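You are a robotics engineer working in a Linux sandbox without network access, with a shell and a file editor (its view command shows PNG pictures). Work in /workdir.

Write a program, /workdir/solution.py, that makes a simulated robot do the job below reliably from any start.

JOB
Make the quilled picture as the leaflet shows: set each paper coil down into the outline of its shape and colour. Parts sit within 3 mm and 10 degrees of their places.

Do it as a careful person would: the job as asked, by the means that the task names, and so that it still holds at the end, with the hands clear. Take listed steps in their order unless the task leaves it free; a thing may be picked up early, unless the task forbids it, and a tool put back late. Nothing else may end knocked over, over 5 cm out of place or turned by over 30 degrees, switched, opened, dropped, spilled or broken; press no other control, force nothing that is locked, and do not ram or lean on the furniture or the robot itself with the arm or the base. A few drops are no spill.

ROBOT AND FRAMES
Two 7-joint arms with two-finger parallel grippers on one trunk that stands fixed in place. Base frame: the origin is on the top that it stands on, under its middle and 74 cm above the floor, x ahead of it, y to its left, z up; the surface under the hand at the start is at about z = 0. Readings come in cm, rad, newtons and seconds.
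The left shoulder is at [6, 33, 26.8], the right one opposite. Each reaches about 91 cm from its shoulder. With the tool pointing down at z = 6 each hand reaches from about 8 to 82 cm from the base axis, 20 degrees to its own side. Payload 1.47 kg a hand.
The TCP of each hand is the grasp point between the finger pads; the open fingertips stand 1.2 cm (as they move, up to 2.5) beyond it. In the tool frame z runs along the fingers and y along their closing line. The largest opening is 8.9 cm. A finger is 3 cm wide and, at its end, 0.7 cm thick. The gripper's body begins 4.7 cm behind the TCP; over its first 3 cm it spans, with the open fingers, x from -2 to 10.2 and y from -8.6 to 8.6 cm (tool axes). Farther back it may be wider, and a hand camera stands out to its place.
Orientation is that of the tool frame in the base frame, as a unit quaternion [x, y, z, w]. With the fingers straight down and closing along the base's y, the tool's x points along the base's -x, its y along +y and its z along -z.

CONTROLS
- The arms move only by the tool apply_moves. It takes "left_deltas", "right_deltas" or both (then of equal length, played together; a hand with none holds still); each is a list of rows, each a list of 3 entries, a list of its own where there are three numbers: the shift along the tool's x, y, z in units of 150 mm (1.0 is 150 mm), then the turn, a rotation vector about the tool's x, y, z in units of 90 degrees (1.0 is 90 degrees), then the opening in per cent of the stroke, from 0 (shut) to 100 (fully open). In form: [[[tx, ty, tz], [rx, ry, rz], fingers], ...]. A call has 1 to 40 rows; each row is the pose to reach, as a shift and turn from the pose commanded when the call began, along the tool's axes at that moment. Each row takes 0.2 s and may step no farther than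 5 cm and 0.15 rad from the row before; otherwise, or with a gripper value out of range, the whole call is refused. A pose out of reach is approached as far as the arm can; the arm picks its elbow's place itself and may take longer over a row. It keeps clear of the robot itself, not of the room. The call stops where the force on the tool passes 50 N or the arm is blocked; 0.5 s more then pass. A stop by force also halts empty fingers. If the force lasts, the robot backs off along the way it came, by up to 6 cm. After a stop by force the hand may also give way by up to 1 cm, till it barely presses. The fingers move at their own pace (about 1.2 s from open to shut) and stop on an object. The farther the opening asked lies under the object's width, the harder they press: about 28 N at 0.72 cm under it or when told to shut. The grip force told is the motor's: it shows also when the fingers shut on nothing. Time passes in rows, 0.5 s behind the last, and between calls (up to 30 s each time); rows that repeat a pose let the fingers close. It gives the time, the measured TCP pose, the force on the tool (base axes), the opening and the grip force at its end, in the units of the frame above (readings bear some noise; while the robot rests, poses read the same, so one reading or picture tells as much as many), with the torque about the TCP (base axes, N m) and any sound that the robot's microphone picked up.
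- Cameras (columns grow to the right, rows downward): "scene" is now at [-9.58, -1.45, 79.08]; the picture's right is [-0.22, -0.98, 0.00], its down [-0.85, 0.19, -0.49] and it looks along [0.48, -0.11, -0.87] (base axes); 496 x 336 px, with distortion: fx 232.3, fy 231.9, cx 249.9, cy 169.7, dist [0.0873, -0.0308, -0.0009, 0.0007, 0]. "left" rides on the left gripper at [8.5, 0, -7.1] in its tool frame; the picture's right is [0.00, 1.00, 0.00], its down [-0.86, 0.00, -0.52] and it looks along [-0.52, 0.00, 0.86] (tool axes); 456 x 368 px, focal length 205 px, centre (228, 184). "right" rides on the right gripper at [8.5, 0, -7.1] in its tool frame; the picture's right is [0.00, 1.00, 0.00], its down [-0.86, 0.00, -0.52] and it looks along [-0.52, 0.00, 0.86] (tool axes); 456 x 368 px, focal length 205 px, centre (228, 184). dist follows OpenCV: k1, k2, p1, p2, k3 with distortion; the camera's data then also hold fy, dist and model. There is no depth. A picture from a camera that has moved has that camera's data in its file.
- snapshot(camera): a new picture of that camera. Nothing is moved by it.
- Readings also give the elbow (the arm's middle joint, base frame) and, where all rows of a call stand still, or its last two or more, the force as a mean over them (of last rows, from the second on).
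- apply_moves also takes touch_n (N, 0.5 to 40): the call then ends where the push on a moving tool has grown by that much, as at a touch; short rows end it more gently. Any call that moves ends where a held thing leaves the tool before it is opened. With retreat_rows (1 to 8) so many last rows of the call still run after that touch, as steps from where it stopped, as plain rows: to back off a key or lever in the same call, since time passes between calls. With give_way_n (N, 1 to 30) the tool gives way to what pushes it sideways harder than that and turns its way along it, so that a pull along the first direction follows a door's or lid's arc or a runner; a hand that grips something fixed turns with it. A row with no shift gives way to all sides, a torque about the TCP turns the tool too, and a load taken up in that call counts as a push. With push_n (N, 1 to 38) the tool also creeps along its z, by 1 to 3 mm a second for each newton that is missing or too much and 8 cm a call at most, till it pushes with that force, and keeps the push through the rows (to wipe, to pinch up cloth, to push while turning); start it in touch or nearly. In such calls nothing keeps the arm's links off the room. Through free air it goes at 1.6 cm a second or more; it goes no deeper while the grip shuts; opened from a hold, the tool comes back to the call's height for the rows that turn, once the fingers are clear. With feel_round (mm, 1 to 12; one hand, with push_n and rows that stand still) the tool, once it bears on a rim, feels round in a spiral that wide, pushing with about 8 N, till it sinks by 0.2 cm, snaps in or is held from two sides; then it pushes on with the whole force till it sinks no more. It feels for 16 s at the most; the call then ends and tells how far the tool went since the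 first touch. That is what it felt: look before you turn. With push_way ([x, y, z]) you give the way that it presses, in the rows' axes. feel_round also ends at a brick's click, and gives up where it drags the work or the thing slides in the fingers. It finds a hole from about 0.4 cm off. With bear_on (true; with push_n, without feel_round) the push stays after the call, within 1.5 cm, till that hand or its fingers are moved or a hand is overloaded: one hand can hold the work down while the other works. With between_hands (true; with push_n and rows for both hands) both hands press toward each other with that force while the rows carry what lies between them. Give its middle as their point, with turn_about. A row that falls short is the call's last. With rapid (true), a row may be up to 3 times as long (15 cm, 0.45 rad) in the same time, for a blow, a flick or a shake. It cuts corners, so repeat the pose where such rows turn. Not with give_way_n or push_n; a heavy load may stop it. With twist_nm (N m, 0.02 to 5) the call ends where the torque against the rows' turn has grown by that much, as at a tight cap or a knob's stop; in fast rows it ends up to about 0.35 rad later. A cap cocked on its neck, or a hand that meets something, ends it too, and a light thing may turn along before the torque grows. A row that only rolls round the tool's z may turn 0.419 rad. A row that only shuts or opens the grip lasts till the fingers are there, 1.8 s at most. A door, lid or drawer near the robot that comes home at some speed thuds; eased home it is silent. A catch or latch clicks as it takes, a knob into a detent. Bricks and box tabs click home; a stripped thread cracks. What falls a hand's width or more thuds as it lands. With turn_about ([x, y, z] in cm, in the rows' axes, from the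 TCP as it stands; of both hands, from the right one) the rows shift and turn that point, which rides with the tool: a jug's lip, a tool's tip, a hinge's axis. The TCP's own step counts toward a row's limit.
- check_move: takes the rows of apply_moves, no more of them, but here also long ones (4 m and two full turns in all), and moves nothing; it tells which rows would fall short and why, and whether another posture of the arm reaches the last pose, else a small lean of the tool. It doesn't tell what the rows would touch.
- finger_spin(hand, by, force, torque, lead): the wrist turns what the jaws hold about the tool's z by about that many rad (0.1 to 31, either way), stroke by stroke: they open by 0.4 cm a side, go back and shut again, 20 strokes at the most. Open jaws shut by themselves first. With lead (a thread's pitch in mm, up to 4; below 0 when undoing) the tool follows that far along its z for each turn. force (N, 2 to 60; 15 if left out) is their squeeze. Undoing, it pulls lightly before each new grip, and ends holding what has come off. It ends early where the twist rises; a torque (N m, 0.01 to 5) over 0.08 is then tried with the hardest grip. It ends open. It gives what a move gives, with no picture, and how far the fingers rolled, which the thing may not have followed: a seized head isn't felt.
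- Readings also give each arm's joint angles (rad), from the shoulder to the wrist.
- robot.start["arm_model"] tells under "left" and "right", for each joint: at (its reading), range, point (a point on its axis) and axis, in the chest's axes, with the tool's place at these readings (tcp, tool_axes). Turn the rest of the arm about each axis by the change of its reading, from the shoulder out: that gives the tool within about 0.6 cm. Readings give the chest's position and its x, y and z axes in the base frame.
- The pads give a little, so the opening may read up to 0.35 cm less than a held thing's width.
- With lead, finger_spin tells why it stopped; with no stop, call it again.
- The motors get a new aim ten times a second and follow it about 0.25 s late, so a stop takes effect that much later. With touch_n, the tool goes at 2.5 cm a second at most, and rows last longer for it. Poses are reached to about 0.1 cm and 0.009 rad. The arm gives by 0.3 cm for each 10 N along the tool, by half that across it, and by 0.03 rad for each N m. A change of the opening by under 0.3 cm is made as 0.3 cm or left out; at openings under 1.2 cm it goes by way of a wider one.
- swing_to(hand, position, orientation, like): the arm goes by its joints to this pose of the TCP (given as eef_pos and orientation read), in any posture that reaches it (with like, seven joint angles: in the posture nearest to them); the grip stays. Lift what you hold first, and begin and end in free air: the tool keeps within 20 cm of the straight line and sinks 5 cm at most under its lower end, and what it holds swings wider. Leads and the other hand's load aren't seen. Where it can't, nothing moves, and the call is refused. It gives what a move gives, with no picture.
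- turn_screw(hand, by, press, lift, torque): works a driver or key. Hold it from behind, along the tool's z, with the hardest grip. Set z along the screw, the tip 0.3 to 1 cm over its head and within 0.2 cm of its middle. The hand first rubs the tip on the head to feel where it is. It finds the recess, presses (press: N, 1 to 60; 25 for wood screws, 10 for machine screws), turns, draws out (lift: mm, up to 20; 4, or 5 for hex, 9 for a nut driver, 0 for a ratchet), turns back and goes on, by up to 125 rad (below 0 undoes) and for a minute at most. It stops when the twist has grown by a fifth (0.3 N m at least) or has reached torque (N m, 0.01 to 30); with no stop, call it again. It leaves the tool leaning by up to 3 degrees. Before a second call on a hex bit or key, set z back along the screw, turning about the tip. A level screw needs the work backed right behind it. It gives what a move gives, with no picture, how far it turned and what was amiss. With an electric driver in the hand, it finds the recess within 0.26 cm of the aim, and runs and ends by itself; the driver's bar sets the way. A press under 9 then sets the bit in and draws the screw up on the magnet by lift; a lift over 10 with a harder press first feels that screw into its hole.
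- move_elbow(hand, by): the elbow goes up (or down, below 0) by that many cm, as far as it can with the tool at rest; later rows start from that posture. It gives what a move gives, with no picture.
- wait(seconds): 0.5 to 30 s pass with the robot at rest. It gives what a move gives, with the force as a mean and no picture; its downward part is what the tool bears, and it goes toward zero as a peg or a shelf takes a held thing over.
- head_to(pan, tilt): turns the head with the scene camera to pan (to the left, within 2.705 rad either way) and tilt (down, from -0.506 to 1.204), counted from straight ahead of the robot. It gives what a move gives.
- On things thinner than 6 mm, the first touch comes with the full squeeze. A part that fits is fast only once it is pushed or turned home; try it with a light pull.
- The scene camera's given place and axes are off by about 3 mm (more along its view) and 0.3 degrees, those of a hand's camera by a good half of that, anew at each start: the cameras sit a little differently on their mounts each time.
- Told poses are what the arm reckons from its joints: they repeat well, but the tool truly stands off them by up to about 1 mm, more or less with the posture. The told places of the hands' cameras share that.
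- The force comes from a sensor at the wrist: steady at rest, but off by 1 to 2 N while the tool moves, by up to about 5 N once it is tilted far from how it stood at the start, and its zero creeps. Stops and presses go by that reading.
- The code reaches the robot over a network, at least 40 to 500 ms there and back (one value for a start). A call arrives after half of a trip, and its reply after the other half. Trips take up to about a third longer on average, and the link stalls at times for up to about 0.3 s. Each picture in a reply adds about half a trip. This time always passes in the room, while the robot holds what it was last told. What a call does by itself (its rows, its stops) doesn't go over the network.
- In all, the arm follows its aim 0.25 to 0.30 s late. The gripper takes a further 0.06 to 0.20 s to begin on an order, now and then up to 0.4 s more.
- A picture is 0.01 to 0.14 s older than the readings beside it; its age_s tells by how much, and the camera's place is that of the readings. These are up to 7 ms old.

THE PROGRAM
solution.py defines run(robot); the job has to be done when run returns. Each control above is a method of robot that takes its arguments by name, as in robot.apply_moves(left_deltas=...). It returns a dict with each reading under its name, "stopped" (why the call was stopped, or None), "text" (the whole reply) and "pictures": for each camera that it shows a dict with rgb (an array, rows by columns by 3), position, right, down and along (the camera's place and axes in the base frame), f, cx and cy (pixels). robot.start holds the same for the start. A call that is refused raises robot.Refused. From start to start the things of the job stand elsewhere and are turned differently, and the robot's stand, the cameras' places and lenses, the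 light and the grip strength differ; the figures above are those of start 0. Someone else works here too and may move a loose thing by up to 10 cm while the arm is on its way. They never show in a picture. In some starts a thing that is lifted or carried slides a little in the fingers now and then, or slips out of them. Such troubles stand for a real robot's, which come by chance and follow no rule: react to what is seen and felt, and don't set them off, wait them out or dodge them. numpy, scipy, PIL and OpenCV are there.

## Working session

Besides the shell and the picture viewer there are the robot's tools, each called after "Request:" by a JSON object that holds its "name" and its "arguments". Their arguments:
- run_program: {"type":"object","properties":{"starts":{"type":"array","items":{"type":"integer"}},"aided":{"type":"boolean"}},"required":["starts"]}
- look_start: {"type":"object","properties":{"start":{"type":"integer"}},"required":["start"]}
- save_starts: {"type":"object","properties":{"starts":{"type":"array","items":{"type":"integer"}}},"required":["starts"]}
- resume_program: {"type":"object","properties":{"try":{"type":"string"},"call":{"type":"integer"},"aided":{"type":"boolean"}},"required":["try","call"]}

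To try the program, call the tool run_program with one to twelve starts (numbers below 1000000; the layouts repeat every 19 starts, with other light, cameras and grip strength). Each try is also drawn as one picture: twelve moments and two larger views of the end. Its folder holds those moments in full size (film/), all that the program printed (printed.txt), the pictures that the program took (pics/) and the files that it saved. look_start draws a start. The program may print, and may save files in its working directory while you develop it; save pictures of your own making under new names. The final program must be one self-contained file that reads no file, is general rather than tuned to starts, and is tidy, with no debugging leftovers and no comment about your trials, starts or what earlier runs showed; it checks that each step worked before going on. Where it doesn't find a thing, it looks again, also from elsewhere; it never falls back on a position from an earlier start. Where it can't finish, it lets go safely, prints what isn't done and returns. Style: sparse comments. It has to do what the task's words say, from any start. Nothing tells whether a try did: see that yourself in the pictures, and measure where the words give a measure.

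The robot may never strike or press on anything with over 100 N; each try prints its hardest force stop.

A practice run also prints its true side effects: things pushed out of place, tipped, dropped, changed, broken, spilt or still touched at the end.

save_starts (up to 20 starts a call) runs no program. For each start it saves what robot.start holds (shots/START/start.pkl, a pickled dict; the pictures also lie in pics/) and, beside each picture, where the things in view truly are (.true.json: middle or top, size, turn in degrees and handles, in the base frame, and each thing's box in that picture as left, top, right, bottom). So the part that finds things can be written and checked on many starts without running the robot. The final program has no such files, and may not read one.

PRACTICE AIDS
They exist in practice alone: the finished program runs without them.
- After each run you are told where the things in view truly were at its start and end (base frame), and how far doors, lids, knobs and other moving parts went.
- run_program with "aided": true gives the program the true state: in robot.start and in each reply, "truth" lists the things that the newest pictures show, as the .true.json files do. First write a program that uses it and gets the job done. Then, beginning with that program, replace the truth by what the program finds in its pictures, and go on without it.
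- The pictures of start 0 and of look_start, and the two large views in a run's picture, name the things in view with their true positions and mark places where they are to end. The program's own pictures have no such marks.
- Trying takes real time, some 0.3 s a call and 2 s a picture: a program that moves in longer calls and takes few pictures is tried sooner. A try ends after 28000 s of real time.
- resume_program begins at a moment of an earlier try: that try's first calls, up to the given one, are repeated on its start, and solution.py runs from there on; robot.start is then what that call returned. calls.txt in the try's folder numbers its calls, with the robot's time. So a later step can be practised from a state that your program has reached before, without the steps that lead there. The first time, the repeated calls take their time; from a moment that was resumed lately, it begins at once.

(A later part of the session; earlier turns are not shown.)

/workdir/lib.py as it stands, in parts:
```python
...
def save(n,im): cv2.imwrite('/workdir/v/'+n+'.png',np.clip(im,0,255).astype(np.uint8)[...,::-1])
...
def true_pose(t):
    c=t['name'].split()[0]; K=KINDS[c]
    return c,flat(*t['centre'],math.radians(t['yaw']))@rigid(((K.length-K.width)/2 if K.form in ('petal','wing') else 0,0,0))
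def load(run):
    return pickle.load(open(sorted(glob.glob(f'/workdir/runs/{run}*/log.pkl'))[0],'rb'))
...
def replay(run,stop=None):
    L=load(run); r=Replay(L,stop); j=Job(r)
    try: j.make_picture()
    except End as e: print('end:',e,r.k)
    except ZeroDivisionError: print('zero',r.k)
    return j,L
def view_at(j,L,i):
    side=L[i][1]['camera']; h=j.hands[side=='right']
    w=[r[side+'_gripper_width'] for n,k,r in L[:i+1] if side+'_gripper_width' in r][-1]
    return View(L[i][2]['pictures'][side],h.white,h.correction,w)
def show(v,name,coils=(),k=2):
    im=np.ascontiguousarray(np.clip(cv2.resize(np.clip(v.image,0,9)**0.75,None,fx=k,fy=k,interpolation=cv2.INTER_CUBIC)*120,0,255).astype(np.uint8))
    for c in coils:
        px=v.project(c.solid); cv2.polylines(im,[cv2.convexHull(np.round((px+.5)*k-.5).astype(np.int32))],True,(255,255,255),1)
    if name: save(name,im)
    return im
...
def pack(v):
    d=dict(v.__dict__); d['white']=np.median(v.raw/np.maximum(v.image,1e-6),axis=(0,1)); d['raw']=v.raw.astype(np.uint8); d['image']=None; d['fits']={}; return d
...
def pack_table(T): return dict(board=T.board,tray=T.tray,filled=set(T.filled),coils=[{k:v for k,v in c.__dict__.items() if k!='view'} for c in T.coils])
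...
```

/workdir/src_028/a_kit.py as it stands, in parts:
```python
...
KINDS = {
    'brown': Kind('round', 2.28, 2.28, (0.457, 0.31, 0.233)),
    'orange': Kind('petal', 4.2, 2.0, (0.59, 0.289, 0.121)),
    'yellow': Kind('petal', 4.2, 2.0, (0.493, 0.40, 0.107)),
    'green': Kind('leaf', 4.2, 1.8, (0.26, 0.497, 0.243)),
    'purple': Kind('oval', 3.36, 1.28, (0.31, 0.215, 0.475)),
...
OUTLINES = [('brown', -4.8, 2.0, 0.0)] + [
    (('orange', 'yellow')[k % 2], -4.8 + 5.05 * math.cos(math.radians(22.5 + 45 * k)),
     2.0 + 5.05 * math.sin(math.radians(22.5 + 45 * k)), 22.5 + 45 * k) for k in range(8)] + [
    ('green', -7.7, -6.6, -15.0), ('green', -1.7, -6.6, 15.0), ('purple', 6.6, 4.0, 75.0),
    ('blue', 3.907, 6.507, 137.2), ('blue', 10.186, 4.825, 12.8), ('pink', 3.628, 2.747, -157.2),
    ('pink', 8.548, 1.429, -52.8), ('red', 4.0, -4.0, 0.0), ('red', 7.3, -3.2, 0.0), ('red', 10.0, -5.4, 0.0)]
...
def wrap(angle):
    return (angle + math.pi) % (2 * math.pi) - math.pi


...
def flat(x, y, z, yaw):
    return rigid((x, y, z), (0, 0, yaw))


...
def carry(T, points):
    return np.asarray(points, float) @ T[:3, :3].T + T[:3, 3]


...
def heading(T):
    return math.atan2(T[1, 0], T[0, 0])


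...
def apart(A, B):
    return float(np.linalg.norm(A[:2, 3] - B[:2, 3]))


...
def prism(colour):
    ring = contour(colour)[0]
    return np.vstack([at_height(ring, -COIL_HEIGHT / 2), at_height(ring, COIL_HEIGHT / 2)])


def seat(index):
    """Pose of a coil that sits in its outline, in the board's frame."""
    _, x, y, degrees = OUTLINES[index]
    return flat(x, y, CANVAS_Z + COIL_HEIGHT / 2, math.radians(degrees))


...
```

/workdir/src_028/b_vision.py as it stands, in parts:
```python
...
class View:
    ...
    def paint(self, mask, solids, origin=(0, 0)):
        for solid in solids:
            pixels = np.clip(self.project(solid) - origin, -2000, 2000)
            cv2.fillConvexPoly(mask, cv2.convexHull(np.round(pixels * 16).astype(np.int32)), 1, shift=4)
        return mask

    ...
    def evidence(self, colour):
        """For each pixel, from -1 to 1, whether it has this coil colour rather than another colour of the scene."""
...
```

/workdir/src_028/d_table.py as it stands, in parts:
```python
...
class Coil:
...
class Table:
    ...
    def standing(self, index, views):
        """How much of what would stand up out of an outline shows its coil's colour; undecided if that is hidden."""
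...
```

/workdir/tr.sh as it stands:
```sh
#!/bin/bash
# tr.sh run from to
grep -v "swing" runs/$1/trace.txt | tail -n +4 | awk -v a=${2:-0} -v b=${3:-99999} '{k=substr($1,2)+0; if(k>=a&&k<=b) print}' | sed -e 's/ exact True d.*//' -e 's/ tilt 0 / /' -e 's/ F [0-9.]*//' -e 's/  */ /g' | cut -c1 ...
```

Request:
{"name": "run_program", "arguments": {"starts": [38,39,40,41,42,43,44,45,46,47,48,49], "aided": true}}

```text
start 38: the program ran to its end; ended at 631 s after 450 calls; force stops 0; side effects: none; picture: runs/028_start38/film.png
truly, at the start (base frame, cm): framed quilling board middle [34.5, -6.1, 1.6], turned -92.0 degrees; brown round coil middle [38.9, 27.7, 1.3], turned -95.0 degrees; orange petal coil middle [30.1, -39.9, 1.3], turned 112.0 degrees; yellow petal coil middle [42.7, 12.4, 1.3], turned 93.0 degrees; orange petal coil middle [45.5, 20.3, 1.3], turned 106.0 degrees; yellow petal coil middle [31.7, 13.5, 1.3], turned -97.0 degrees; orange petal coil middle [37.1, -32.9, 1.3], turned 88.0 degrees; yellow petal coil middle [36.9, -40.1, 1.3], turned -83.0 degrees; orange petal coil middle [48.3, -9.8, 1.3], turned -118.0 degrees; yellow petal coil middle [46.8, -23.5, 1.3], turned 6.0 degrees; green leaf coil middle [38.4, 13.3, 1.3], turned 77.0 degrees; green leaf coil middle [25.1, 20.9, 1.3], turned -73.0 degrees; purple oval coil middle [43.9, -33.1, 1.3], turned 67.0 degrees; blue wing coil middle [22.4, -30.5, 1.3], turned -99.0 degrees; blue wing coil middle [34.8, -23.5, 1.3], turned -176.0 degrees; pink wing coil middle [38.7, 20.5, 1.3], turned -105.0 degrees
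truly, at the end (base frame, cm): framed quilling board middle [34.5, -6.1, 1.6], turned -92.0 degrees; brown round coil middle [36.6, -1.3, 2.9], turned -127.0 degrees; orange petal coil middle [35.3, 2.4, 2.9], turned 111.0 degrees; yellow petal coil middle [38.2, 2.3, 2.9], turned 66.0 degrees; orange petal coil middle [40.4, 0.1, 2.9], turned 20.0 degrees; yellow petal coil middle [35.0, -4.9, 2.9], turned -115.0 degrees; orange petal coil middle [32.9, -2.8, 2.9], turned -159.0 degrees; yellow petal coil middle [40.3, -2.9, 2.9], turned -24.0 degrees; orange petal coil middle [38.0, -5.1, 2.9], turned -69.0 degrees; yellow petal coil middle [33.0, 0.3, 2.9], turned 156.0 degrees; green leaf coil middle [28.1, 1.8, 2.9], turned 73.0 degrees; green leaf coil middle [28.0, -4.2, 2.9], turned -77.0 degrees; purple oval coil middle [38.3, -12.7, 2.9], turned 163.0 degrees; blue wing coil middle [40.5, -10.6, 2.9], turned 47.0 degrees; blue wing coil middle [38.9, -15.8, 2.9], turned -79.0 degrees; pink wing coil middle [36.1, -14.4, 2.9], turned -144.0 degrees
All coils sit in their outlines.
{'MISS': 2, 'NOT SEATED': 1, 'SLID': 4, 'set_down': 7, '] swing': 2} sim 630s cpu 28s calls 451

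start 39: the program ran to its end; ended at 547 s after 411 calls; force stops 0; side effects: none; picture: runs/028_start39/film.png
truly, at the start (base frame, cm): framed quilling board middle [35.4, 7.0, 1.6], turned -90.0 degrees; brown round coil middle [39.0, 40.9, 1.3], turned -94.0 degrees; orange petal coil middle [31.7, -26.8, 1.3], turned 113.0 degrees; yellow petal coil middle [49.4, 20.1, 1.3], turned 114.0 degrees; orange petal coil middle [45.8, 33.6, 1.3], turned 107.0 degrees; yellow petal coil middle [32.1, 26.6, 1.3], turned -96.0 degrees; orange petal coil middle [38.5, -19.7, 1.3], turned 89.0 degrees; yellow petal coil middle [38.5, -26.9, 1.3], turned -82.0 degrees; orange petal coil middle [45.4, -12.6, 1.3], turned 68.0 degrees; yellow petal coil middle [31.8, -12.4, 1.3], turned -88.0 degrees; green leaf coil middle [38.9, 26.5, 1.3], turned 78.0 degrees; green leaf coil middle [25.4, 33.8, 1.3], turned -71.0 degrees; purple oval coil middle [45.3, -19.8, 1.3], turned 68.0 degrees; blue wing coil middle [13.4, -23.6, 0.8], turned 24.0 degrees; blue wing coil middle [37.2, -14.4, 1.3], turned -60.0 degrees; pink wing coil middle [39.0, 33.7, 1.3], turned -104.0 degrees
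truly, at the end (base frame, cm): framed quilling board middle [35.4, 7.0, 1.6], turned -90.0 degrees; brown round coil middle [37.5, 11.8, 2.9], turned -144.0 degrees; orange petal coil middle [33.7, 10.4, 2.9], turned -158.0 degrees; yellow petal coil middle [33.8, 13.3, 2.9], turned 157.0 degrees; orange petal coil middle [41.1, 13.3, 2.9], turned 21.0 degrees; yellow petal coil middle [35.9, 8.2, 2.9], turned -113.0 degrees; orange petal coil middle [39.0, 8.1, 2.9], turned -68.0 degrees; yellow petal coil middle [39.0, 15.6, 2.9], turned 67.0 degrees; orange petal coil middle [35.9, 15.5, 2.9], turned 112.0 degrees; yellow petal coil middle [41.2, 10.2, 2.9], turned -21.0 degrees; green leaf coil middle [28.9, 14.8, 2.9], turned 74.0 degrees; green leaf coil middle [28.8, 8.7, 2.9], turned 103.0 degrees; purple oval coil middle [39.4, 0.4, 2.9], turned 166.0 degrees; blue wing coil middle [41.5, 2.7, 2.9], turned 47.0 degrees; blue wing coil middle [40.0, -2.7, 2.9], turned -77.0 degrees; pink wing coil middle [37.1, -1.3, 2.9], turned -143.0 degrees
All coils sit in their outlines.
{'EXAMINE': 1, 'MISS': 3, 'set_down': 4, '] swing': 2} sim 547s cpu 29s calls 412

start 40: the program ran to its end; ended at 731 s after 507 calls; force stops 0; side effects: none; picture: runs/028_start40/film.png
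truly, at the start (base frame, cm): framed quilling board middle [30.1, -4.7, 1.6], turned -91.0 degrees; brown round coil middle [33.8, 29.2, 1.3], turned -94.0 degrees; yellow petal coil middle [40.5, 14.7, 1.3], turned -71.0 degrees; orange petal coil middle [40.5, 21.9, 1.3], turned 107.0 degrees; yellow petal coil middle [26.9, 14.9, 1.3], turned -96.0 degrees; orange petal coil middle [33.2, -31.4, 1.3], turned 89.0 degrees; yellow petal coil middle [33.1, -38.6, 1.3], turned -82.0 degrees; orange petal coil middle [43.6, -24.4, 1.3], turned 118.0 degrees; yellow petal coil middle [26.5, -24.1, 1.3], turned -88.0 degrees; green leaf coil middle [33.7, 14.8, 1.3], turned 78.0 degrees; green leaf coil middle [20.1, 22.2, 1.3], turned -72.0 degrees; purple oval coil middle [40.0, -31.5, 1.3], turned 68.0 degrees; blue wing coil middle [20.0, -26.9, 1.3], turned -170.0 degrees; blue wing coil middle [33.3, -24.2, 1.3], turned 108.0 degrees; pink wing coil middle [33.7, 22.0, 1.3], turned -104.0 degrees; pink wing coil middle [26.4, -31.3, 1.3], turned 109.0 degrees
truly, at the end (base frame, cm): framed quilling board middle [30.0, -4.7, 1.6], turned -91.0 degrees; brown round coil middle [32.1, 0.1, 2.9], turned -104.0 degrees; orange petal coil middle [33.6, -3.6, 2.9], turned -68.0 degrees; yellow petal coil middle [33.6, 3.7, 2.9], turned 67.0 degrees; orange petal coil middle [35.7, 1.6, 2.9], turned 22.0 degrees; yellow petal coil middle [28.4, 1.7, 2.9], turned 157.0 degrees; orange petal coil middle [28.4, -1.3, 2.9], turned -158.0 degrees; yellow petal coil middle [30.5, -3.5, 2.9], turned -113.0 degrees; orange petal coil middle [30.6, 3.8, 2.9], turned 112.0 degrees; yellow petal coil middle [35.7, -1.4, 2.9], turned -23.0 degrees; green leaf coil middle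 [23.5, 3.1, 2.9], turned 74.0 degrees; green leaf coil middle [23.4, -2.9, 2.9], turned 105.0 degrees; purple oval coil middle [34.0, -11.3, 2.9], turned 164.0 degrees; blue wing coil middle [34.7, -14.3, 2.9], turned -78.0 degrees; blue wing coil middle [36.1, -9.1, 2.9], turned 47.0 degrees; pink wing coil middle [31.8, -13.0, 2.9], turned -143.0 degrees
All coils sit in their outlines.
{'MISS': 2, 'NOT SEATED': 4, 'SLID': 5, 'set_down': 10, '] swing': 2} sim 731s cpu 33s calls 508

start 41: the program ran to its end; ended at 707 s after 412 calls; force stops 0; side effects: none; picture: runs/028_start41/film.png
truly, at the start (base frame, cm): framed quilling board middle [34.5, 6.0, 1.6], turned -90.0 degrees; brown round coil middle [37.9, 39.9, 1.3], turned -93.0 degrees; orange petal coil middle [31.1, -27.9, 1.3], turned 114.0 degrees; yellow petal coil middle [42.0, 24.8, 1.3], turned 141.0 degrees; orange petal coil middle [44.7, 32.7, 1.3], turned 107.0 degrees; yellow petal coil middle [31.1, 25.5, 1.3], turned -95.0 degrees; orange petal coil middle [37.9, -20.7, 1.3], turned 90.0 degrees; yellow petal coil middle [37.9, -27.9, 1.3], turned -81.0 degrees; orange petal coil middle [47.2, -11.4, 1.3], turned 38.0 degrees; yellow petal coil middle [32.7, -13.7, 1.3], turned -79.0 degrees; green leaf coil middle [35.9, 26.8, 1.3], turned 98.0 degrees; green leaf coil middle [24.3, 32.7, 1.3], turned -71.0 degrees; purple oval coil middle [44.7, -20.7, 1.3], turned 68.0 degrees; blue wing coil middle [22.0, -17.0, 1.3], turned -23.0 degrees; blue wing coil middle [37.9, -13.5, 1.3], turned 109.0 degrees; pink wing coil middle [37.9, 32.7, 1.3], turned -104.0 degrees
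truly, at the end (base frame, cm): framed quilling board middle [34.5, 6.0, 1.6], turned -90.0 degrees; brown round coil middle [36.5, 10.8, 2.9], turned -164.0 degrees; orange petal coil middle [32.8, 9.3, 2.9], turned -158.0 degrees; yellow petal coil middle [32.8, 12.4, 2.9], turned 157.0 degrees; orange petal coil middle [40.2, 12.3, 2.9], turned 22.0 degrees; yellow petal coil middle [35.0, 7.1, 2.9], turned -112.0 degrees; orange petal coil middle [35.0, 14.6, 2.9], turned 113.0 degrees; yellow petal coil middle [38.0, 14.4, 2.9], turned 67.0 degrees; orange petal coil middle [38.0, 7.2, 2.9], turned -67.0 degrees; yellow petal coil middle [40.2, 9.3, 2.9], turned -20.0 degrees; green leaf coil middle [28.0, 13.7, 2.9], turned 75.0 degrees; green leaf coil middle [28.0, 7.7, 2.9], turned 104.0 degrees; purple oval coil middle [38.5, -0.6, 2.9], turned 166.0 degrees; blue wing coil middle [39.2, -3.5, 2.9], turned -77.0 degrees; blue wing coil middle [40.7, 1.7, 2.9], turned 48.0 degrees; pink wing coil middle [36.3, -2.3, 2.9], turned -143.0 degrees
All coils sit in their outlines.
{'FAILED': 1, 'EXAMINE': 1, 'MISS': 2, 'set_down': 4, '] swing': 3} sim 707s cpu 27s calls 413

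start 42: the program ran to its end; ended at 606 s after 478 calls; force stops 0; side effects: none; picture: runs/028_start42/film.png
truly, at the start (base frame, cm): framed quilling board middle [29.9, 5.7, 1.6], turned -91.0 degrees; brown round coil middle [33.9, 39.5, 1.3], turned -94.0 degrees; orange petal coil middle [26.0, -28.2, 1.3], turned 113.0 degrees; yellow petal coil middle [38.8, 24.3, 1.3], turned -116.0 degrees; orange petal coil middle [40.6, 32.2, 1.3], turned 106.0 degrees; yellow petal coil middle [28.0, 26.7, 1.3], turned 43.0 degrees; orange petal coil middle [32.9, -21.1, 1.3], turned 89.0 degrees; yellow petal coil middle [32.8, -28.3, 1.3], turned -82.0 degrees; orange petal coil middle [26.7, -15.5, 1.3], turned 125.0 degrees; yellow petal coil middle [43.8, 6.3, 1.3], turned 101.0 degrees; green leaf coil middle [43.8, 13.8, 1.3], turned 102.0 degrees; green leaf coil middle [20.2, 32.5, 1.3], turned -72.0 degrees; purple oval coil middle [39.7, -21.2, 1.3], turned 67.0 degrees; blue wing coil middle [18.0, -26.2, 1.3], turned 66.0 degrees; blue wing coil middle [33.4, -15.6, 1.3], turned -62.0 degrees; pink wing coil middle [33.8, 32.3, 1.3], turned -105.0 degrees
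truly, at the end (base frame, cm): framed quilling board middle [29.9, 5.7, 1.6], turned -91.0 degrees; brown round coil middle [32.0, 10.4, 2.9], turned -105.0 degrees; orange petal coil middle [33.4, 6.7, 2.9], turned -68.0 degrees; yellow petal coil middle [30.4, 6.8, 2.9], turned -114.0 degrees; orange petal coil middle [35.7, 11.9, 2.9], turned 21.0 degrees; yellow petal coil middle [33.6, 14.1, 2.9], turned 68.0 degrees; orange petal coil middle [30.5, 14.2, 2.9], turned 112.0 degrees; yellow petal coil middle [35.6, 8.9, 2.9], turned -23.0 degrees; orange petal coil middle [28.3, 9.0, 2.9], turned -158.0 degrees; yellow petal coil middle [28.3, 12.0, 2.9], turned 156.0 degrees; green leaf coil middle [23.5, 13.5, 2.9], turned 74.0 degrees; green leaf coil middle [23.3, 7.4, 2.9], turned -76.0 degrees; purple oval coil middle [33.9, -1.0, 2.9], turned 165.0 degrees; blue wing coil middle [36.0, 1.3, 2.9], turned 46.0 degrees; blue wing coil middle [34.5, -4.0, 2.9], turned -78.0 degrees; pink wing coil middle [31.6, -2.7, 2.9], turned -144.0 degrees
All coils sit in their outlines.
{'MISS': 2, 'NOT SEATED': 1, 'SLID': 2, 'set_down': 8, '] swing': 6} sim 606s cpu 36s calls 479

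start 43: the program ran to its end; ended at 508 s after 396 calls; force stops 0; side effects: none; picture: runs/028_start43/film.png
truly, at the start (base frame, cm): framed quilling board middle [33.8, -2.7, 1.6], turned -91.0 degrees; brown round coil middle [37.8, 31.1, 1.3], turned -94.0 degrees; orange petal coil middle [29.7, -36.6, 1.3], turned 113.0 degrees; yellow petal coil middle [47.7, 15.6, 1.3], turned -95.0 degrees; orange petal coil middle [44.4, 23.8, 1.3], turned 106.0 degrees; yellow petal coil middle [30.7, 16.8, 1.3], turned -96.0 degrees; orange petal coil middle [36.7, -29.5, 1.3], turned 89.0 degrees; yellow petal coil middle [36.5, -36.7, 1.3], turned -82.0 degrees; orange petal coil middle [42.2, -19.8, 1.3], turned 10.0 degrees; yellow petal coil middle [33.8, -22.8, 1.3], turned 14.0 degrees; green leaf coil middle [37.5, 16.7, 1.3], turned 78.0 degrees; green leaf coil middle [24.0, 24.2, 1.3], turned -72.0 degrees; purple oval coil middle [43.5, -29.6, 1.3], turned 67.0 degrees; blue wing coil middle [20.7, -22.0, 1.3], turned -106.0 degrees; blue wing coil middle [47.2, -11.1, 1.3], turned -103.0 degrees; pink wing coil middle [37.6, 23.9, 1.3], turned -105.0 degrees
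truly, at the end (base frame, cm): framed quilling board middle [33.8, -2.7, 1.6], turned -91.0 degrees; brown round coil middle [35.8, 2.1, 2.9], turned -105.0 degrees; orange petal coil middle [34.3, 5.7, 2.9], turned 112.0 degrees; yellow petal coil middle [32.1, 3.6, 2.9], turned 157.0 degrees; orange petal coil middle [39.6, 3.4, 2.9], turned 22.0 degrees; yellow petal coil middle [34.2, -1.6, 2.9], turned -113.0 degrees; orange petal coil middle [32.1, 0.6, 2.9], turned -159.0 degrees; yellow petal coil middle [39.5, 0.5, 2.9], turned -23.0 degrees; orange petal coil middle [37.2, -1.7, 2.9], turned -68.0 degrees; yellow petal coil middle [37.5, 5.7, 2.9], turned 67.0 degrees; green leaf coil middle [27.4, 5.1, 2.9], turned 74.0 degrees; green leaf coil middle [27.2, -1.0, 2.9], turned 104.0 degrees; purple oval coil middle [37.6, -9.4, 2.9], turned 164.0 degrees; blue wing coil middle [39.8, -7.2, 2.9], turned 47.0 degrees; blue wing coil middle [38.3, -12.4, 2.9], turned -79.0 degrees; pink wing coil middle [35.4, -11.0, 2.9], turned -144.0 degrees
All coils sit in their outlines.
{'SLID': 1, 'set_down': 4, '] swing': 3} sim 508s cpu 25s calls 397

start 44: the program ran to its end; ended at 568 s after 395 calls; force stops 0; side effects: none; picture: runs/028_start44/film.png
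truly, at the start (base frame, cm): framed quilling board middle [34.5, 1.0, 1.6], turned -90.0 degrees; brown round coil middle [37.9, 34.9, 1.3], turned -93.0 degrees; orange petal coil middle [31.1, -32.9, 1.3], turned 114.0 degrees; yellow petal coil middle [44.7, 20.5, 1.3], turned -70.0 degrees; orange petal coil middle [44.7, 27.7, 1.3], turned 107.0 degrees; yellow petal coil middle [31.1, 20.5, 1.3], turned -95.0 degrees; orange petal coil middle [37.9, -25.7, 1.3], turned 90.0 degrees; yellow petal coil middle [37.9, -32.9, 1.3], turned -81.0 degrees; orange petal coil middle [46.8, -20.6, 1.3], turned -152.0 degrees; yellow petal coil middle [31.1, -18.5, 1.3], turned -87.0 degrees; green leaf coil middle [40.2, 21.3, 1.3], turned 91.0 degrees; green leaf coil middle [24.3, 27.7, 1.3], turned -71.0 degrees; purple oval coil middle [44.7, -25.7, 1.3], turned 68.0 degrees; blue wing coil middle [8.1, -17.2, 0.8], turned -87.0 degrees; blue wing coil middle [36.5, -20.3, 1.3], turned -31.0 degrees; pink wing coil middle [37.9, 27.7, 1.3], turned -104.0 degrees
truly, at the end (base frame, cm): framed quilling board middle [34.5, 1.0, 1.6], turned -90.0 degrees; brown round coil middle [36.5, 5.9, 2.9], turned -104.0 degrees; orange petal coil middle [32.8, 4.3, 2.9], turned -157.0 degrees; yellow petal coil middle [38.0, 9.5, 2.9], turned 67.0 degrees; orange petal coil middle [40.2, 7.3, 2.9], turned 23.0 degrees; yellow petal coil middle [32.8, 7.3, 2.9], turned 158.0 degrees; orange petal coil middle [34.9, 9.5, 2.9], turned 113.0 degrees; yellow petal coil middle [40.2, 4.3, 2.9], turned -22.0 degrees; orange petal coil middle [38.1, 2.2, 2.9], turned -68.0 degrees; yellow petal coil middle [35.0, 2.2, 2.9], turned -113.0 degrees; green leaf coil middle [27.9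, 8.7, 2.9], turned 75.0 degrees; green leaf coil middle [28.0, 2.7, 2.9], turned 104.0 degrees; purple oval coil middle [38.5, -5.5, 2.9], turned 165.0 degrees; blue wing coil middle [39.2, -8.6, 2.9], turned -77.0 degrees; blue wing coil middle [40.6, -3.3, 2.9], turned 47.0 degrees; pink wing coil middle [37.4, -3.0, 2.9], turned 112.0 degrees
All coils sit in their outlines.
{'MISS': 2, 'set_down': 3, '] swing': 4} sim 568s cpu 23s calls 396

start 45: the program ran to its end; ended at 498 s after 351 calls; force stops 0; side effects: none; picture: runs/028_start45/film.png
truly, at the start (base frame, cm): framed quilling board middle [35.3, -15.1, 1.6], turned -90.0 degrees; brown round coil middle [38.7, 18.8, 1.3], turned -93.0 degrees; orange petal coil middle [31.9, -49.0, 1.3], turned 114.0 degrees; yellow petal coil middle [48.4, 5.4, 1.3], turned 49.0 degrees; orange petal coil middle [45.5, 11.6, 1.3], turned 107.0 degrees; yellow petal coil middle [31.9, 4.4, 1.3], turned -95.0 degrees; orange petal coil middle [38.7, -41.8, 1.3], turned 90.0 degrees; yellow petal coil middle [38.7, -49.0, 1.3], turned -81.0 degrees; orange petal coil middle [47.4, -33.4, 1.3], turned 153.0 degrees; yellow petal coil middle [31.9, -34.6, 1.3], turned -87.0 degrees; green leaf coil middle [38.7, 2.5, 1.3], turned -72.0 degrees; green leaf coil middle [25.1, 11.6, 1.3], turned -71.0 degrees; purple oval coil middle [45.5, -41.8, 1.3], turned 68.0 degrees; blue wing coil middle [25.5, -43.9, 1.3], turned -56.0 degrees; blue wing coil middle [38.7, -34.6, 1.3], turned 109.0 degrees; pink wing coil middle [38.7, 11.6, 1.3], turned -104.0 degrees
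truly, at the end (base frame, cm): framed quilling board middle [35.3, -15.1, 1.6], turned -90.0 degrees; brown round coil middle [37.4, -10.2, 2.9], turned 177.0 degrees; orange petal coil middle [38.9, -13.9, 2.9], turned -67.0 degrees; yellow petal coil middle [33.7, -8.7, 2.9], turned 157.0 degrees; orange petal coil middle [35.8, -6.6, 2.9], turned 113.0 degrees; yellow petal coil middle [35.8, -14.0, 2.9], turned -113.0 degrees; orange petal coil middle [33.7, -11.8, 2.9], turned -158.0 degrees; yellow petal coil middle [38.8, -6.6, 2.9], turned 68.0 degrees; orange petal coil middle [41.1, -8.7, 2.9], turned 22.0 degrees; yellow petal coil middle [41.0, -11.8, 2.9], turned -20.0 degrees; green leaf coil middle [28.8, -13.4, 2.9], turned -75.0 degrees; green leaf coil middle [28.8, -7.4, 2.9], turned -105.0 degrees; purple oval coil middle [39.4, -21.7, 2.9], turned 165.0 degrees; blue wing coil middle [40.0, -24.7, 2.9], turned -77.0 degrees; blue wing coil middle [41.5, -19.4, 2.9], turned 47.0 degrees; pink wing coil middle [37.1, -23.4, 2.9], turned -143.0 degrees
All coils sit in their outlines.
{'set_down': 1, '] swing': 3} sim 498s cpu 21s calls 352

start 46: the program ran to its end; ended at 591 s after 434 calls; force stops 0; side effects: none; picture: runs/028_start46/film.png
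truly, at the start (base frame, cm): framed quilling board middle [34.5, 6.0, 1.6], turned -90.0 degrees; brown round coil middle [37.9, 39.9, 1.3], turned -93.0 degrees; orange petal coil middle [31.1, -27.9, 1.3], turned 114.0 degrees; yellow petal coil middle [47.8, 16.0, 1.3], turned -102.0 degrees; orange petal coil middle [44.7, 32.7, 1.3], turned 107.0 degrees; yellow petal coil middle [30.2, 22.6, 1.3], turned 16.0 degrees; orange petal coil middle [37.9, -20.7, 1.3], turned 90.0 degrees; yellow petal coil middle [37.9, -27.9, 1.3], turned -81.0 degrees; orange petal coil middle [46.7, -14.2, 1.3], turned 113.0 degrees; yellow petal coil middle [31.1, -13.5, 1.3], turned -87.0 degrees; green leaf coil middle [41.7, 27.2, 1.3], turned -37.0 degrees; green leaf coil middle [24.3, 32.7, 1.3], turned -71.0 degrees; purple oval coil middle [44.7, -20.7, 1.3], turned 68.0 degrees; blue wing coil middle [22.9, -22.8, 1.3], turned 68.0 degrees; blue wing coil middle [37.9, -13.5, 1.3], turned 109.0 degrees; pink wing coil middle [37.9, 32.7, 1.3], turned -104.0 degrees
truly, at the end (base frame, cm): framed quilling board middle [34.5, 6.0, 1.6], turned -90.0 degrees; brown round coil middle [36.5, 10.8, 2.9], turned -104.0 degrees; orange petal coil middle [32.8, 9.2, 2.9], turned -157.0 degrees; yellow petal coil middle [32.8, 12.3, 2.9], turned 158.0 degrees; orange petal coil middle [40.2, 12.3, 2.9], turned 22.0 degrees; yellow petal coil middle [37.9, 14.5, 2.9], turned 68.0 degrees; orange petal coil middle [34.9, 14.5, 2.9], turned 113.0 degrees; yellow petal coil middle [40.2, 9.3, 2.9], turned -22.0 degrees; orange petal coil middle [38.1, 7.1, 2.9], turned -68.0 degrees; yellow petal coil middle [35.0, 7.1, 2.9], turned -113.0 degrees; green leaf coil middle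 [27.8, 13.7, 2.9], turned -105.0 degrees; green leaf coil middle [27.9, 7.7, 2.9], turned -75.0 degrees; purple oval coil middle [38.5, -0.6, 2.9], turned 166.0 degrees; blue wing coil middle [40.6, 1.7, 2.9], turned 47.0 degrees; blue wing coil middle [39.2, -3.6, 2.9], turned -77.0 degrees; pink wing coil middle [36.3, -2.3, 2.9], turned -143.0 degrees
All coils sit in their outlines.
{'MISS': 2, 'NOT SEATED': 2, 'SLID': 2, 'set_down': 6, '] swing': 3} sim 591s cpu 29s calls 435

start 47: the program ran to its end; ended at 596 s after 386 calls; force stops 0; side effects: none; picture: runs/028_start47/film.png
truly, at the start (base frame, cm): framed quilling board middle [34.5, 5.9, 1.6], turned -89.0 degrees; brown round coil middle [37.1, 39.9, 1.3], turned -92.0 degrees; orange petal coil middle [31.9, -28.0, 1.3], turned 115.0 degrees; yellow petal coil middle [47.5, 21.7, 1.3], turned 66.0 degrees; orange petal coil middle [44.1, 32.9, 1.3], turned 109.0 degrees; yellow petal coil middle [30.6, 25.3, 1.3], turned -94.0 degrees; orange petal coil middle [38.5, -20.7, 1.3], turned 91.0 degrees; yellow petal coil middle [38.7, -27.9, 1.3], turned -80.0 degrees; orange petal coil middle [48.2, -15.2, 1.3], turned 150.0 degrees; yellow petal coil middle [32.7, -12.6, 1.3], turned -69.0 degrees; green leaf coil middle [37.4, 25.5, 1.3], turned 80.0 degrees; green leaf coil middle [23.7, 32.4, 1.3], turned -70.0 degrees; purple oval coil middle [45.3, -20.5, 1.3], turned 70.0 degrees; blue wing coil middle [24.2, -26.5, 1.3], turned -28.0 degrees; blue wing coil middle [40.6, -15.8, 1.3], turned 2.0 degrees; pink wing coil middle [37.3, 32.7, 1.3], turned -102.0 degrees
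truly, at the end (base frame, cm): framed quilling board middle [34.5, 5.9, 1.6], turned -89.0 degrees; brown round coil middle [36.4, 10.8, 2.9], turned -121.0 degrees; orange petal coil middle [32.7, 9.2, 2.9], turned -156.0 degrees; yellow petal coil middle [32.7, 12.2, 2.9], turned 159.0 degrees; orange petal coil middle [40.1, 12.4, 2.9], turned 24.0 degrees; yellow petal coil middle [34.9, 7.0, 2.9], turned -111.0 degrees; orange petal coil middle [34.8, 14.4, 2.9], turned 114.0 degrees; yellow petal coil middle [37.9, 14.5, 2.9], turned 69.0 degrees; orange petal coil middle [38.0, 7.2, 2.9], turned -66.0 degrees; yellow petal coil middle [40.2, 9.3, 2.9], turned -19.0 degrees; green leaf coil middle [27.7, 13.5, 2.9], turned 76.0 degrees; green leaf coil middle [27.9, 7.4, 2.9], turned 107.0 degrees; purple oval coil middle [38.6, -0.6, 2.9], turned 166.0 degrees; blue wing coil middle [39.4, -3.6, 2.9], turned -76.0 degrees; blue wing coil middle [40.8, 1.7, 2.9], turned 49.0 degrees; pink wing coil middle [37.6, 1.9, 2.9], turned 114.0 degrees
All coils sit in their outlines.
{'set_down': 4, '] swing': 1} sim 596s cpu 27s calls 387

start 48: the program ran to its end; ended at 531 s after 400 calls; force stops 0; side effects: none; picture: runs/028_start48/film.png
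truly, at the start (base frame, cm): framed quilling board middle [29.7, -11.7, 1.6], turned -90.0 degrees; brown round coil middle [33.3, 22.2, 1.3], turned -94.0 degrees; yellow petal coil middle [36.7, 6.0, 1.3], turned 131.0 degrees; orange petal coil middle [40.1, 14.9, 1.3], turned 107.0 degrees; yellow petal coil middle [26.4, 7.8, 1.3], turned -96.0 degrees; orange petal coil middle [33.0, -38.4, 1.3], turned 89.0 degrees; yellow petal coil middle [32.9, -45.6, 1.3], turned -81.0 degrees; orange petal coil middle [37.5, -29.4, 1.3], turned -100.0 degrees; yellow petal coil middle [26.2, -31.2, 1.3], turned -88.0 degrees; green leaf coil middle [31.7, 6.2, 1.3], turned 100.0 degrees; green leaf coil middle [19.7, 15.0, 1.3], turned -71.0 degrees; purple oval coil middle [39.8, -38.5, 1.3], turned 68.0 degrees; blue wing coil middle [16.7, -37.0, 1.3], turned -102.0 degrees; blue wing coil middle [33.0, -31.2, 1.3], turned 108.0 degrees; pink wing coil middle [33.3, 15.0, 1.3], turned -104.0 degrees; pink wing coil middle [26.2, -38.4, 1.3], turned 109.0 degrees
truly, at the end (base frame, cm): framed quilling board middle [29.7, -11.7, 1.6], turned -90.0 degrees; brown round coil middle [31.7, -6.9, 2.9], turned -124.0 degrees; orange petal coil middle [30.2, -3.2, 2.9], turned 112.0 degrees; yellow petal coil middle [28.1, -5.4, 2.9], turned 158.0 degrees; orange petal coil middle [35.4, -5.4, 2.9], turned 22.0 degrees; yellow petal coil middle [30.2, -10.6, 2.9], turned -113.0 degrees; orange petal coil middle [28.0, -8.4, 2.9], turned -158.0 degrees; yellow petal coil middle [35.4, -8.4, 2.9], turned -22.0 degrees; orange petal coil middle [33.3, -10.7, 2.9], turned -68.0 degrees; yellow petal coil middle [33.3, -3.3, 2.9], turned 69.0 degrees; green leaf coil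 middle [23.2, -10.0, 2.9], turned 104.0 degrees; green leaf coil middle [23.2, -4.0, 2.9], turned -106.0 degrees; purple oval coil middle [33.7, -18.3, 2.9], turned 164.0 degrees; blue wing coil middle [34.4, -21.4, 2.9], turned -75.0 degrees; blue wing coil middle [35.9, -16.0, 2.9], turned 47.0 degrees; pink wing coil middle [31.5, -20.1, 2.9], turned -143.0 degrees
All coils sit in their outlines.
{'set_down': 4, '] swing': 3} sim 531s cpu 25s calls 401

start 49: the program ran to its end; ended at 696 s after 523 calls; force stops 0; side effects: none; picture: runs/028_start49/film.png
truly, at the start (base frame, cm): framed quilling board middle [34.7, -7.3, 1.6], turned -91.0 degrees; brown round coil middle [38.8, 26.5, 1.3], turned -94.0 degrees; orange petal coil middle [30.6, -41.1, 1.3], turned 113.0 degrees; yellow petal coil middle [47.2, 8.9, 1.3], turned 21.0 degrees; orange petal coil middle [45.4, 19.2, 1.3], turned 106.0 degrees; yellow petal coil middle [31.7, 12.3, 1.3], turned -97.0 degrees; orange petal coil middle [37.6, -34.1, 1.3], turned 89.0 degrees; yellow petal coil middle [37.4, -41.3, 1.3], turned -82.0 degrees; orange petal coil middle [47.3, -23.8, 1.3], turned -23.0 degrees; yellow petal coil middle [30.9, -26.7, 1.3], turned -88.0 degrees; green leaf coil middle [40.3, 11.5, 1.3], turned -92.0 degrees; green leaf coil middle [25.0, 19.6, 1.3], turned -72.0 degrees; purple oval coil middle [44.4, -34.2, 1.3], turned 67.0 degrees; blue wing coil middle [25.7, -30.6, 1.3], turned -129.0 degrees; blue wing coil middle [42.6, -29.3, 1.3], turned -151.0 degrees; pink wing coil middle [38.6, 19.3, 1.3], turned -105.0 degrees
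truly, at the end (base frame, cm): framed quilling board middle [34.7, -7.3, 1.6], turned -91.0 degrees; brown round coil middle [36.8, -2.5, 2.9], turned -125.0 degrees; orange petal coil middle [35.3, 1.2, 2.9], turned 111.0 degrees; yellow petal coil middle [38.3, 1.1, 2.9], turned 68.0 degrees; orange petal coil middle [40.6, -1.1, 2.9], turned 21.0 degrees; yellow petal coil middle [33.2, -1.0, 2.9], turned 157.0 degrees; orange petal coil middle [33.0, -4.0, 2.9], turned -158.0 degrees; yellow petal coil middle [35.3, -6.2, 2.9], turned -114.0 degrees; orange petal coil middle [38.3, -6.2, 2.9], turned -68.0 degrees; yellow petal coil middle [40.4, -4.1, 2.9], turned -23.0 degrees; green leaf coil middle [28.3, 0.6, 2.9], turned -106.0 degrees; green leaf coil middle [28.2, -5.5, 2.9], turned -76.0 degrees; purple oval coil middle [38.6, -14.0, 2.9], turned 164.0 degrees; blue wing coil middle [40.8, -11.7, 2.9], turned 48.0 degrees; blue wing coil middle [39.2, -17.0, 2.9], turned -78.0 degrees; pink wing coil middle [36.3, -15.7, 2.9], turned -144.0 degrees
[152 209s] STOP apply_moves stopped in row 9 (right hand): the held thing left the tool; the commanded pose is now the measured one
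All coils sit in their outlines.
{'EXAMINE': 2, 'LOST': 1, 'MISS': 3, 'NOT SEATED': 3, 'SLID': 6, 'set_down': 9, '] swing': 3, 'VACANT': 1, 'UNSEEN': 2} sim 696s cpu 37s calls 524
```

```bash
cd /workdir; cat > chk.py <<'E'
from lib import *
from scipy.optimize import least_squares
for d in sorted(glob.glob('runs/'+sys.argv[1]+'_*')):
    L=pickle.load(open(d+'/log.pkl','rb')); cal=pickle.load(open(d+'/cal.pkl','rb'))
    T={}
    for n,kw,r in L[-40:]:
        if n=='snapshot':
            for t in r.get('truth',[]): T[(t['name'],tuple(np.round(t['centre'],0)))]=t
    last={}
    for n,kw,r in L:
        if n=='snapshot':
            for t in r.get('truth',[]):
                if 'board' in t['name']: bt=t
                if 'coil' in t['name'] and t['centre'][2]>2:
                    c,p=true_pose(t); B=flat(*bt['centre'][:2],0,math.radians(bt['yaw'])) if 'bt' in dir() else cal['table'][0]
                    i=min([i for i in range(19) if OUTLINES[i][0]==c],key=lambda i:apart(B@seat(i),p))
                    if apart(B@seat(i),p)<1: last[i]=(t,p,B@seat(i))
    bad=[]
    for i,(t,p,s) in last.items():
        f=KINDS[OUTLINES[i][0]].form; y=wrap(heading(p)-heading(s)); y=0 if f=='round' else wrap(2*y)/2 if f in('leaf','oval') else y
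        if apart(p,s)>0.3 or abs(t['centre'][2]-2.9)>0.05 or t.get('tilt',0)>2 or abs(y)>0.09: bad.append((i,t['name'],round(apart(p,s),2),t['centre'][2],t.get('tilt'),round(math.degrees(y))))
    print(d[5:],len(last),'bad',bad,'unseen',[i for i in range(19) if i not in last])
E
python3 chk.py 028; ./tr.sh 028_start49 140 260
```

```text
028_start38 15 bad [] unseen [14, 16, 17, 18]
028_start39 15 bad [] unseen [14, 16, 17, 18]
028_start40 15 bad [] unseen [14, 16, 17, 18]
028_start41 15 bad [] unseen [14, 16, 17, 18]
028_start42 15 bad [] unseen [14, 16, 17, 18]
028_start43 15 bad [] unseen [14, 16, 17, 18]
028_start44 15 bad [] unseen [15, 16, 17, 18]
028_start45 16 bad [] unseen [16, 17, 18]
028_start46 15 bad [] unseen [14, 16, 17, 18]
028_start47 16 bad [] unseen [16, 17, 18]
028_start48 16 bad [] unseen [16, 17, 18]
028_start49 16 bad [] unseen [16, 17, 18]
[145 198s] grip True right yellow at [ 34.24 -26.83 1.3 ] sc 0.89 cost 0.6 lean 0 turn 17 w 2.00/2.00
[149 206s] insert True yellow dz 0.08 at [34.73 -7.64]
[150 206s] shifted yellow SLID
[150 206s] seated NOT SEATED
[152 209s] STOP apply_moves stopped in row 9 (right hand): the held thing left the tool; the commanded pose is now the measured one
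[158 217s] locate yellow [ 34.68 -19.89 3.55] tilt 4 yaw -135 agree 0.80
[166 230s] locate yellow [ 34.66 -19.89 3.53] tilt 3 yaw -135 agree 0.80
[166 230s] examine EXAMINE yellow [ 33.62 -27.22 7.82]
[166 230s] still_holds LOST [ 34.62 -19.95 9.5 ]
[166 230s] set_down right [ 34.62 -19.95 9.5 ] lean 0
[173 240s] grip True right yellow at [ 34.66 -19.89 3.53] tilt 3 sc 0.80 cost 0.1 lean 0 turn 20 w 2.00/2.00 exact False d [-2.01 -0.12 1.19 0.02 0.04
[178 249s] set_down right [ 33.84 -27.17 7.83] lean 3
[185 256s] mirrored no [0.72, 0.5]
[185 256s] grip True right yellow at [ 34.05 -26.98 1.3 ] sc 0.87 cost 0.6 lean 0 turn 19 w 2.00/2.00
[189 263s] insert True yellow dz 0.03 at [34.73 -7.73]
[201 277s] mirrored no [0.55, 0.43]
[201 277s] grip True left yellow at [31.51 11.22 1.3 ] sc 0.88 cost 0.6 lean 0 turn 125 w 2.00/2.00
[205 286s] insert True yellow dz -0.06 at [31.71 -0.31]
[216 298s] mirrored no [0.65, 0.46]
[216 298s] grip True left yellow at [48.23 9.26 1.3 ] sc 0.88 cost 6.0 lean 0 turn -132 w 2.00/2.00
[220 304s] insert True yellow dz 0.15 at [38.98 2.65]
[231 315s] grip True left green at [40.21 11.52 1.3 ] sc 0.79 cost 0.0 lean 0 turn -59 w 1.80/1.79
[235 321s] insert True green dz 0.01 at [28.21 0.59]
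[239 324s] vacant VACANT 9
[245 331s] locate green [28.2 0.57 2.9 ] yaw -106 agree 0.50
[245 331s] examine EXAMINE green [28.2 0.57 2.87]
[247 335s] see_board UNSEEN
[252 341s] grip True left green at [28.2 0.57 2.9 ] sc 0.50 cost 0.2 lean 0 turn 130 w 1.80/1.79 exact False d [-0.44 -0.09 -0.39 -0.05 0.04 -0.05]
[257 351s] set_down left [31.9 12.18 7.78] lean 0
```

```bash
cd /workdir; ./tr.sh 028_start49 257 300; cat > t86.py <<'E'
from lib import *
j,L=replay('028_start49',239)
v=view_at(j,L,239); T=j.table
print(T.filled,T.standing(9,[v]),j.hands[0].white)
rest=T.board@seat(9)
a=show(v,None,[Coil('green',rest)],2)
e=v.evidence('green'); b=cv2.resize(np.dstack([(e*.5+.5)*255]*3).astype(np.uint8),None,fx=2,fy=2,interpolation=cv2.INTER_NEAREST)
save('a',np.hstack([a,b]))
m=v.paint(np.zeros_like(v.hand),[carry(rest,prism('green'))])>0
c=v.image[m]; print(np.median(c,0),np.median(c/c.sum(1,keepdims=True),0),np.percentile(e[m],[10,50,90]))
E
python3 t86.py
```

```text
[257 351s] set_down left [31.9 12.18 7.78] lean 0
[264 358s] grip True left green at [31.91 12.1 1.3 ] sc 0.85 cost 0.0 lean 0 turn 68 w 1.80/1.79
[268 365s] insert True green dz -0.03 at [28.23 0.62]
[281 377s] grip True left green at [24.92 19.64 1.3 ] sc 0.93 cost 0.0 lean 0 turn -36 w 1.80/1.79
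[283 380s] shifted green SLID
[288 389s] set_down left [31.98 12.11 7.81] lean 0
[295 396s] grip True left green at [31.95 12.12 1.3 ] sc 0.83 cost 0.0 lean 0 turn -21 w 1.80/1.79
[299 402s] insert False green dz 0.35 at [28.12 -5.48] MISS
end: stop 239
{0, 1, 2, 3, 4, 5, 6, 7, 8} 0.022222222222222223 [211.167 173.727 148.658]
[0.109 0.155 0.047] [0.345 0.499 0.15 ] [-0.975  0.43   0.906]
```

View /workdir/v/a.png

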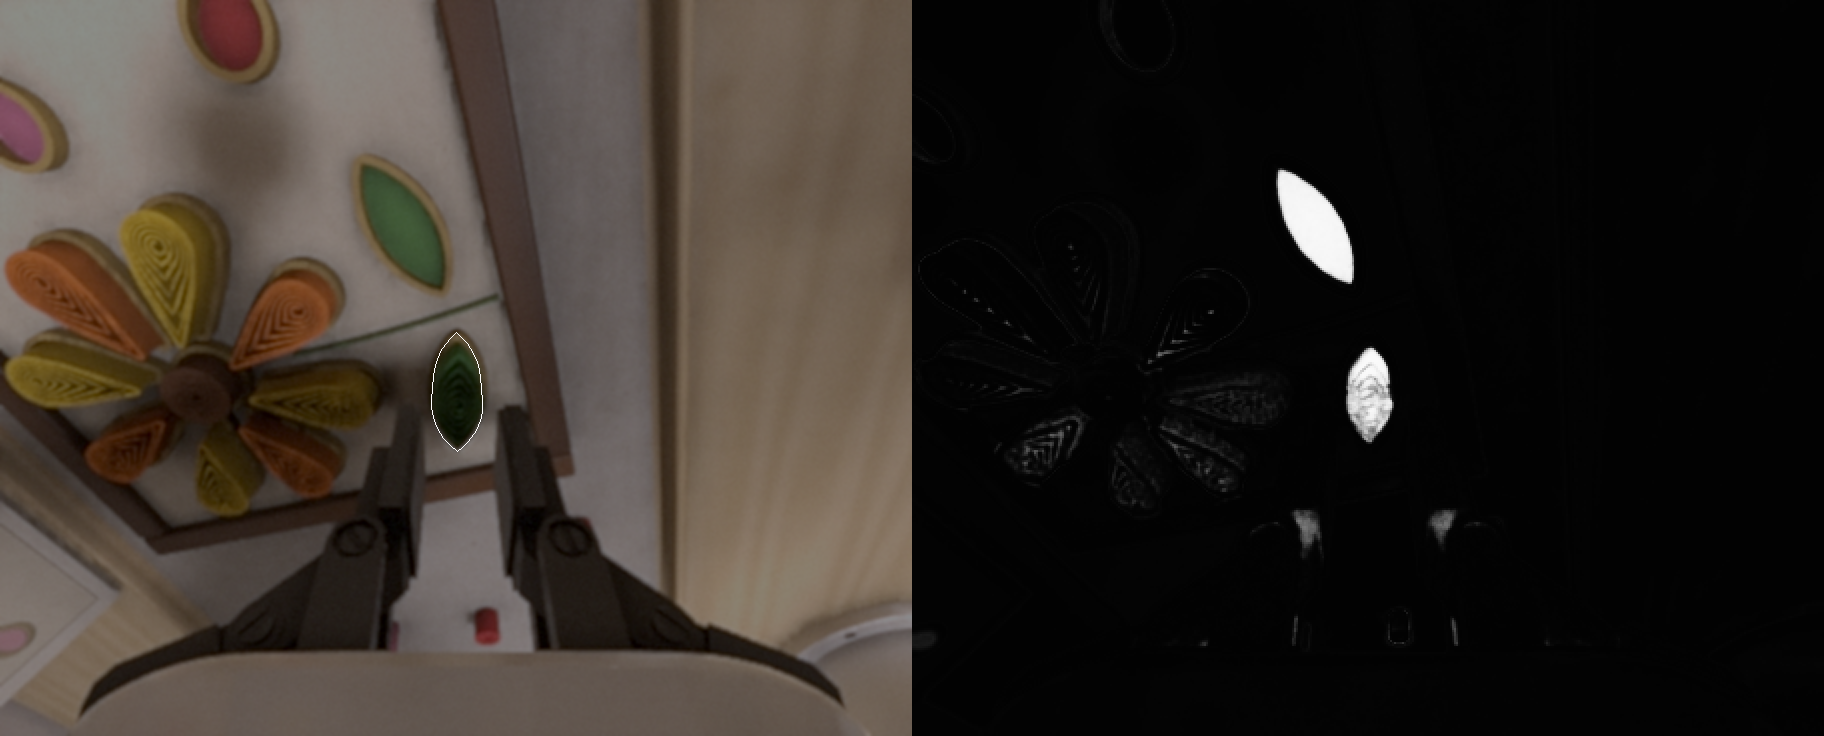

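```bash
cd /workdir; cat > t87.py <<'E'
from lib import *
import lib
out=[]
orig=Table.vacant
def vac(self,index,views):
    out.append(dict(run=RUN,index=index,views=[pack(v) for v in views] if len(views)==1 or index==min(self.filled) else None,table=pack_table(self),n=len(views))); return orig(self,index,views)
Table.vacant=vac
for d in sorted(glob.glob('runs/028_*'))[int(sys.argv[1])::2]:
    RUN=d[5:]; replay(RUN)
pickle.dump(out,open(f'vac{sys.argv[1]}.pkl','wb'))
E
(python3 t87.py 0 & python3 t87.py 1; wait); ls -la vac*.pkl
```

```text
-rw-r--r-- 1 agent agent 88845573 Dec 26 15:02 vac0.pkl
-rw-r--r-- 1 agent agent 89520498 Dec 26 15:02 vac1.pkl
```

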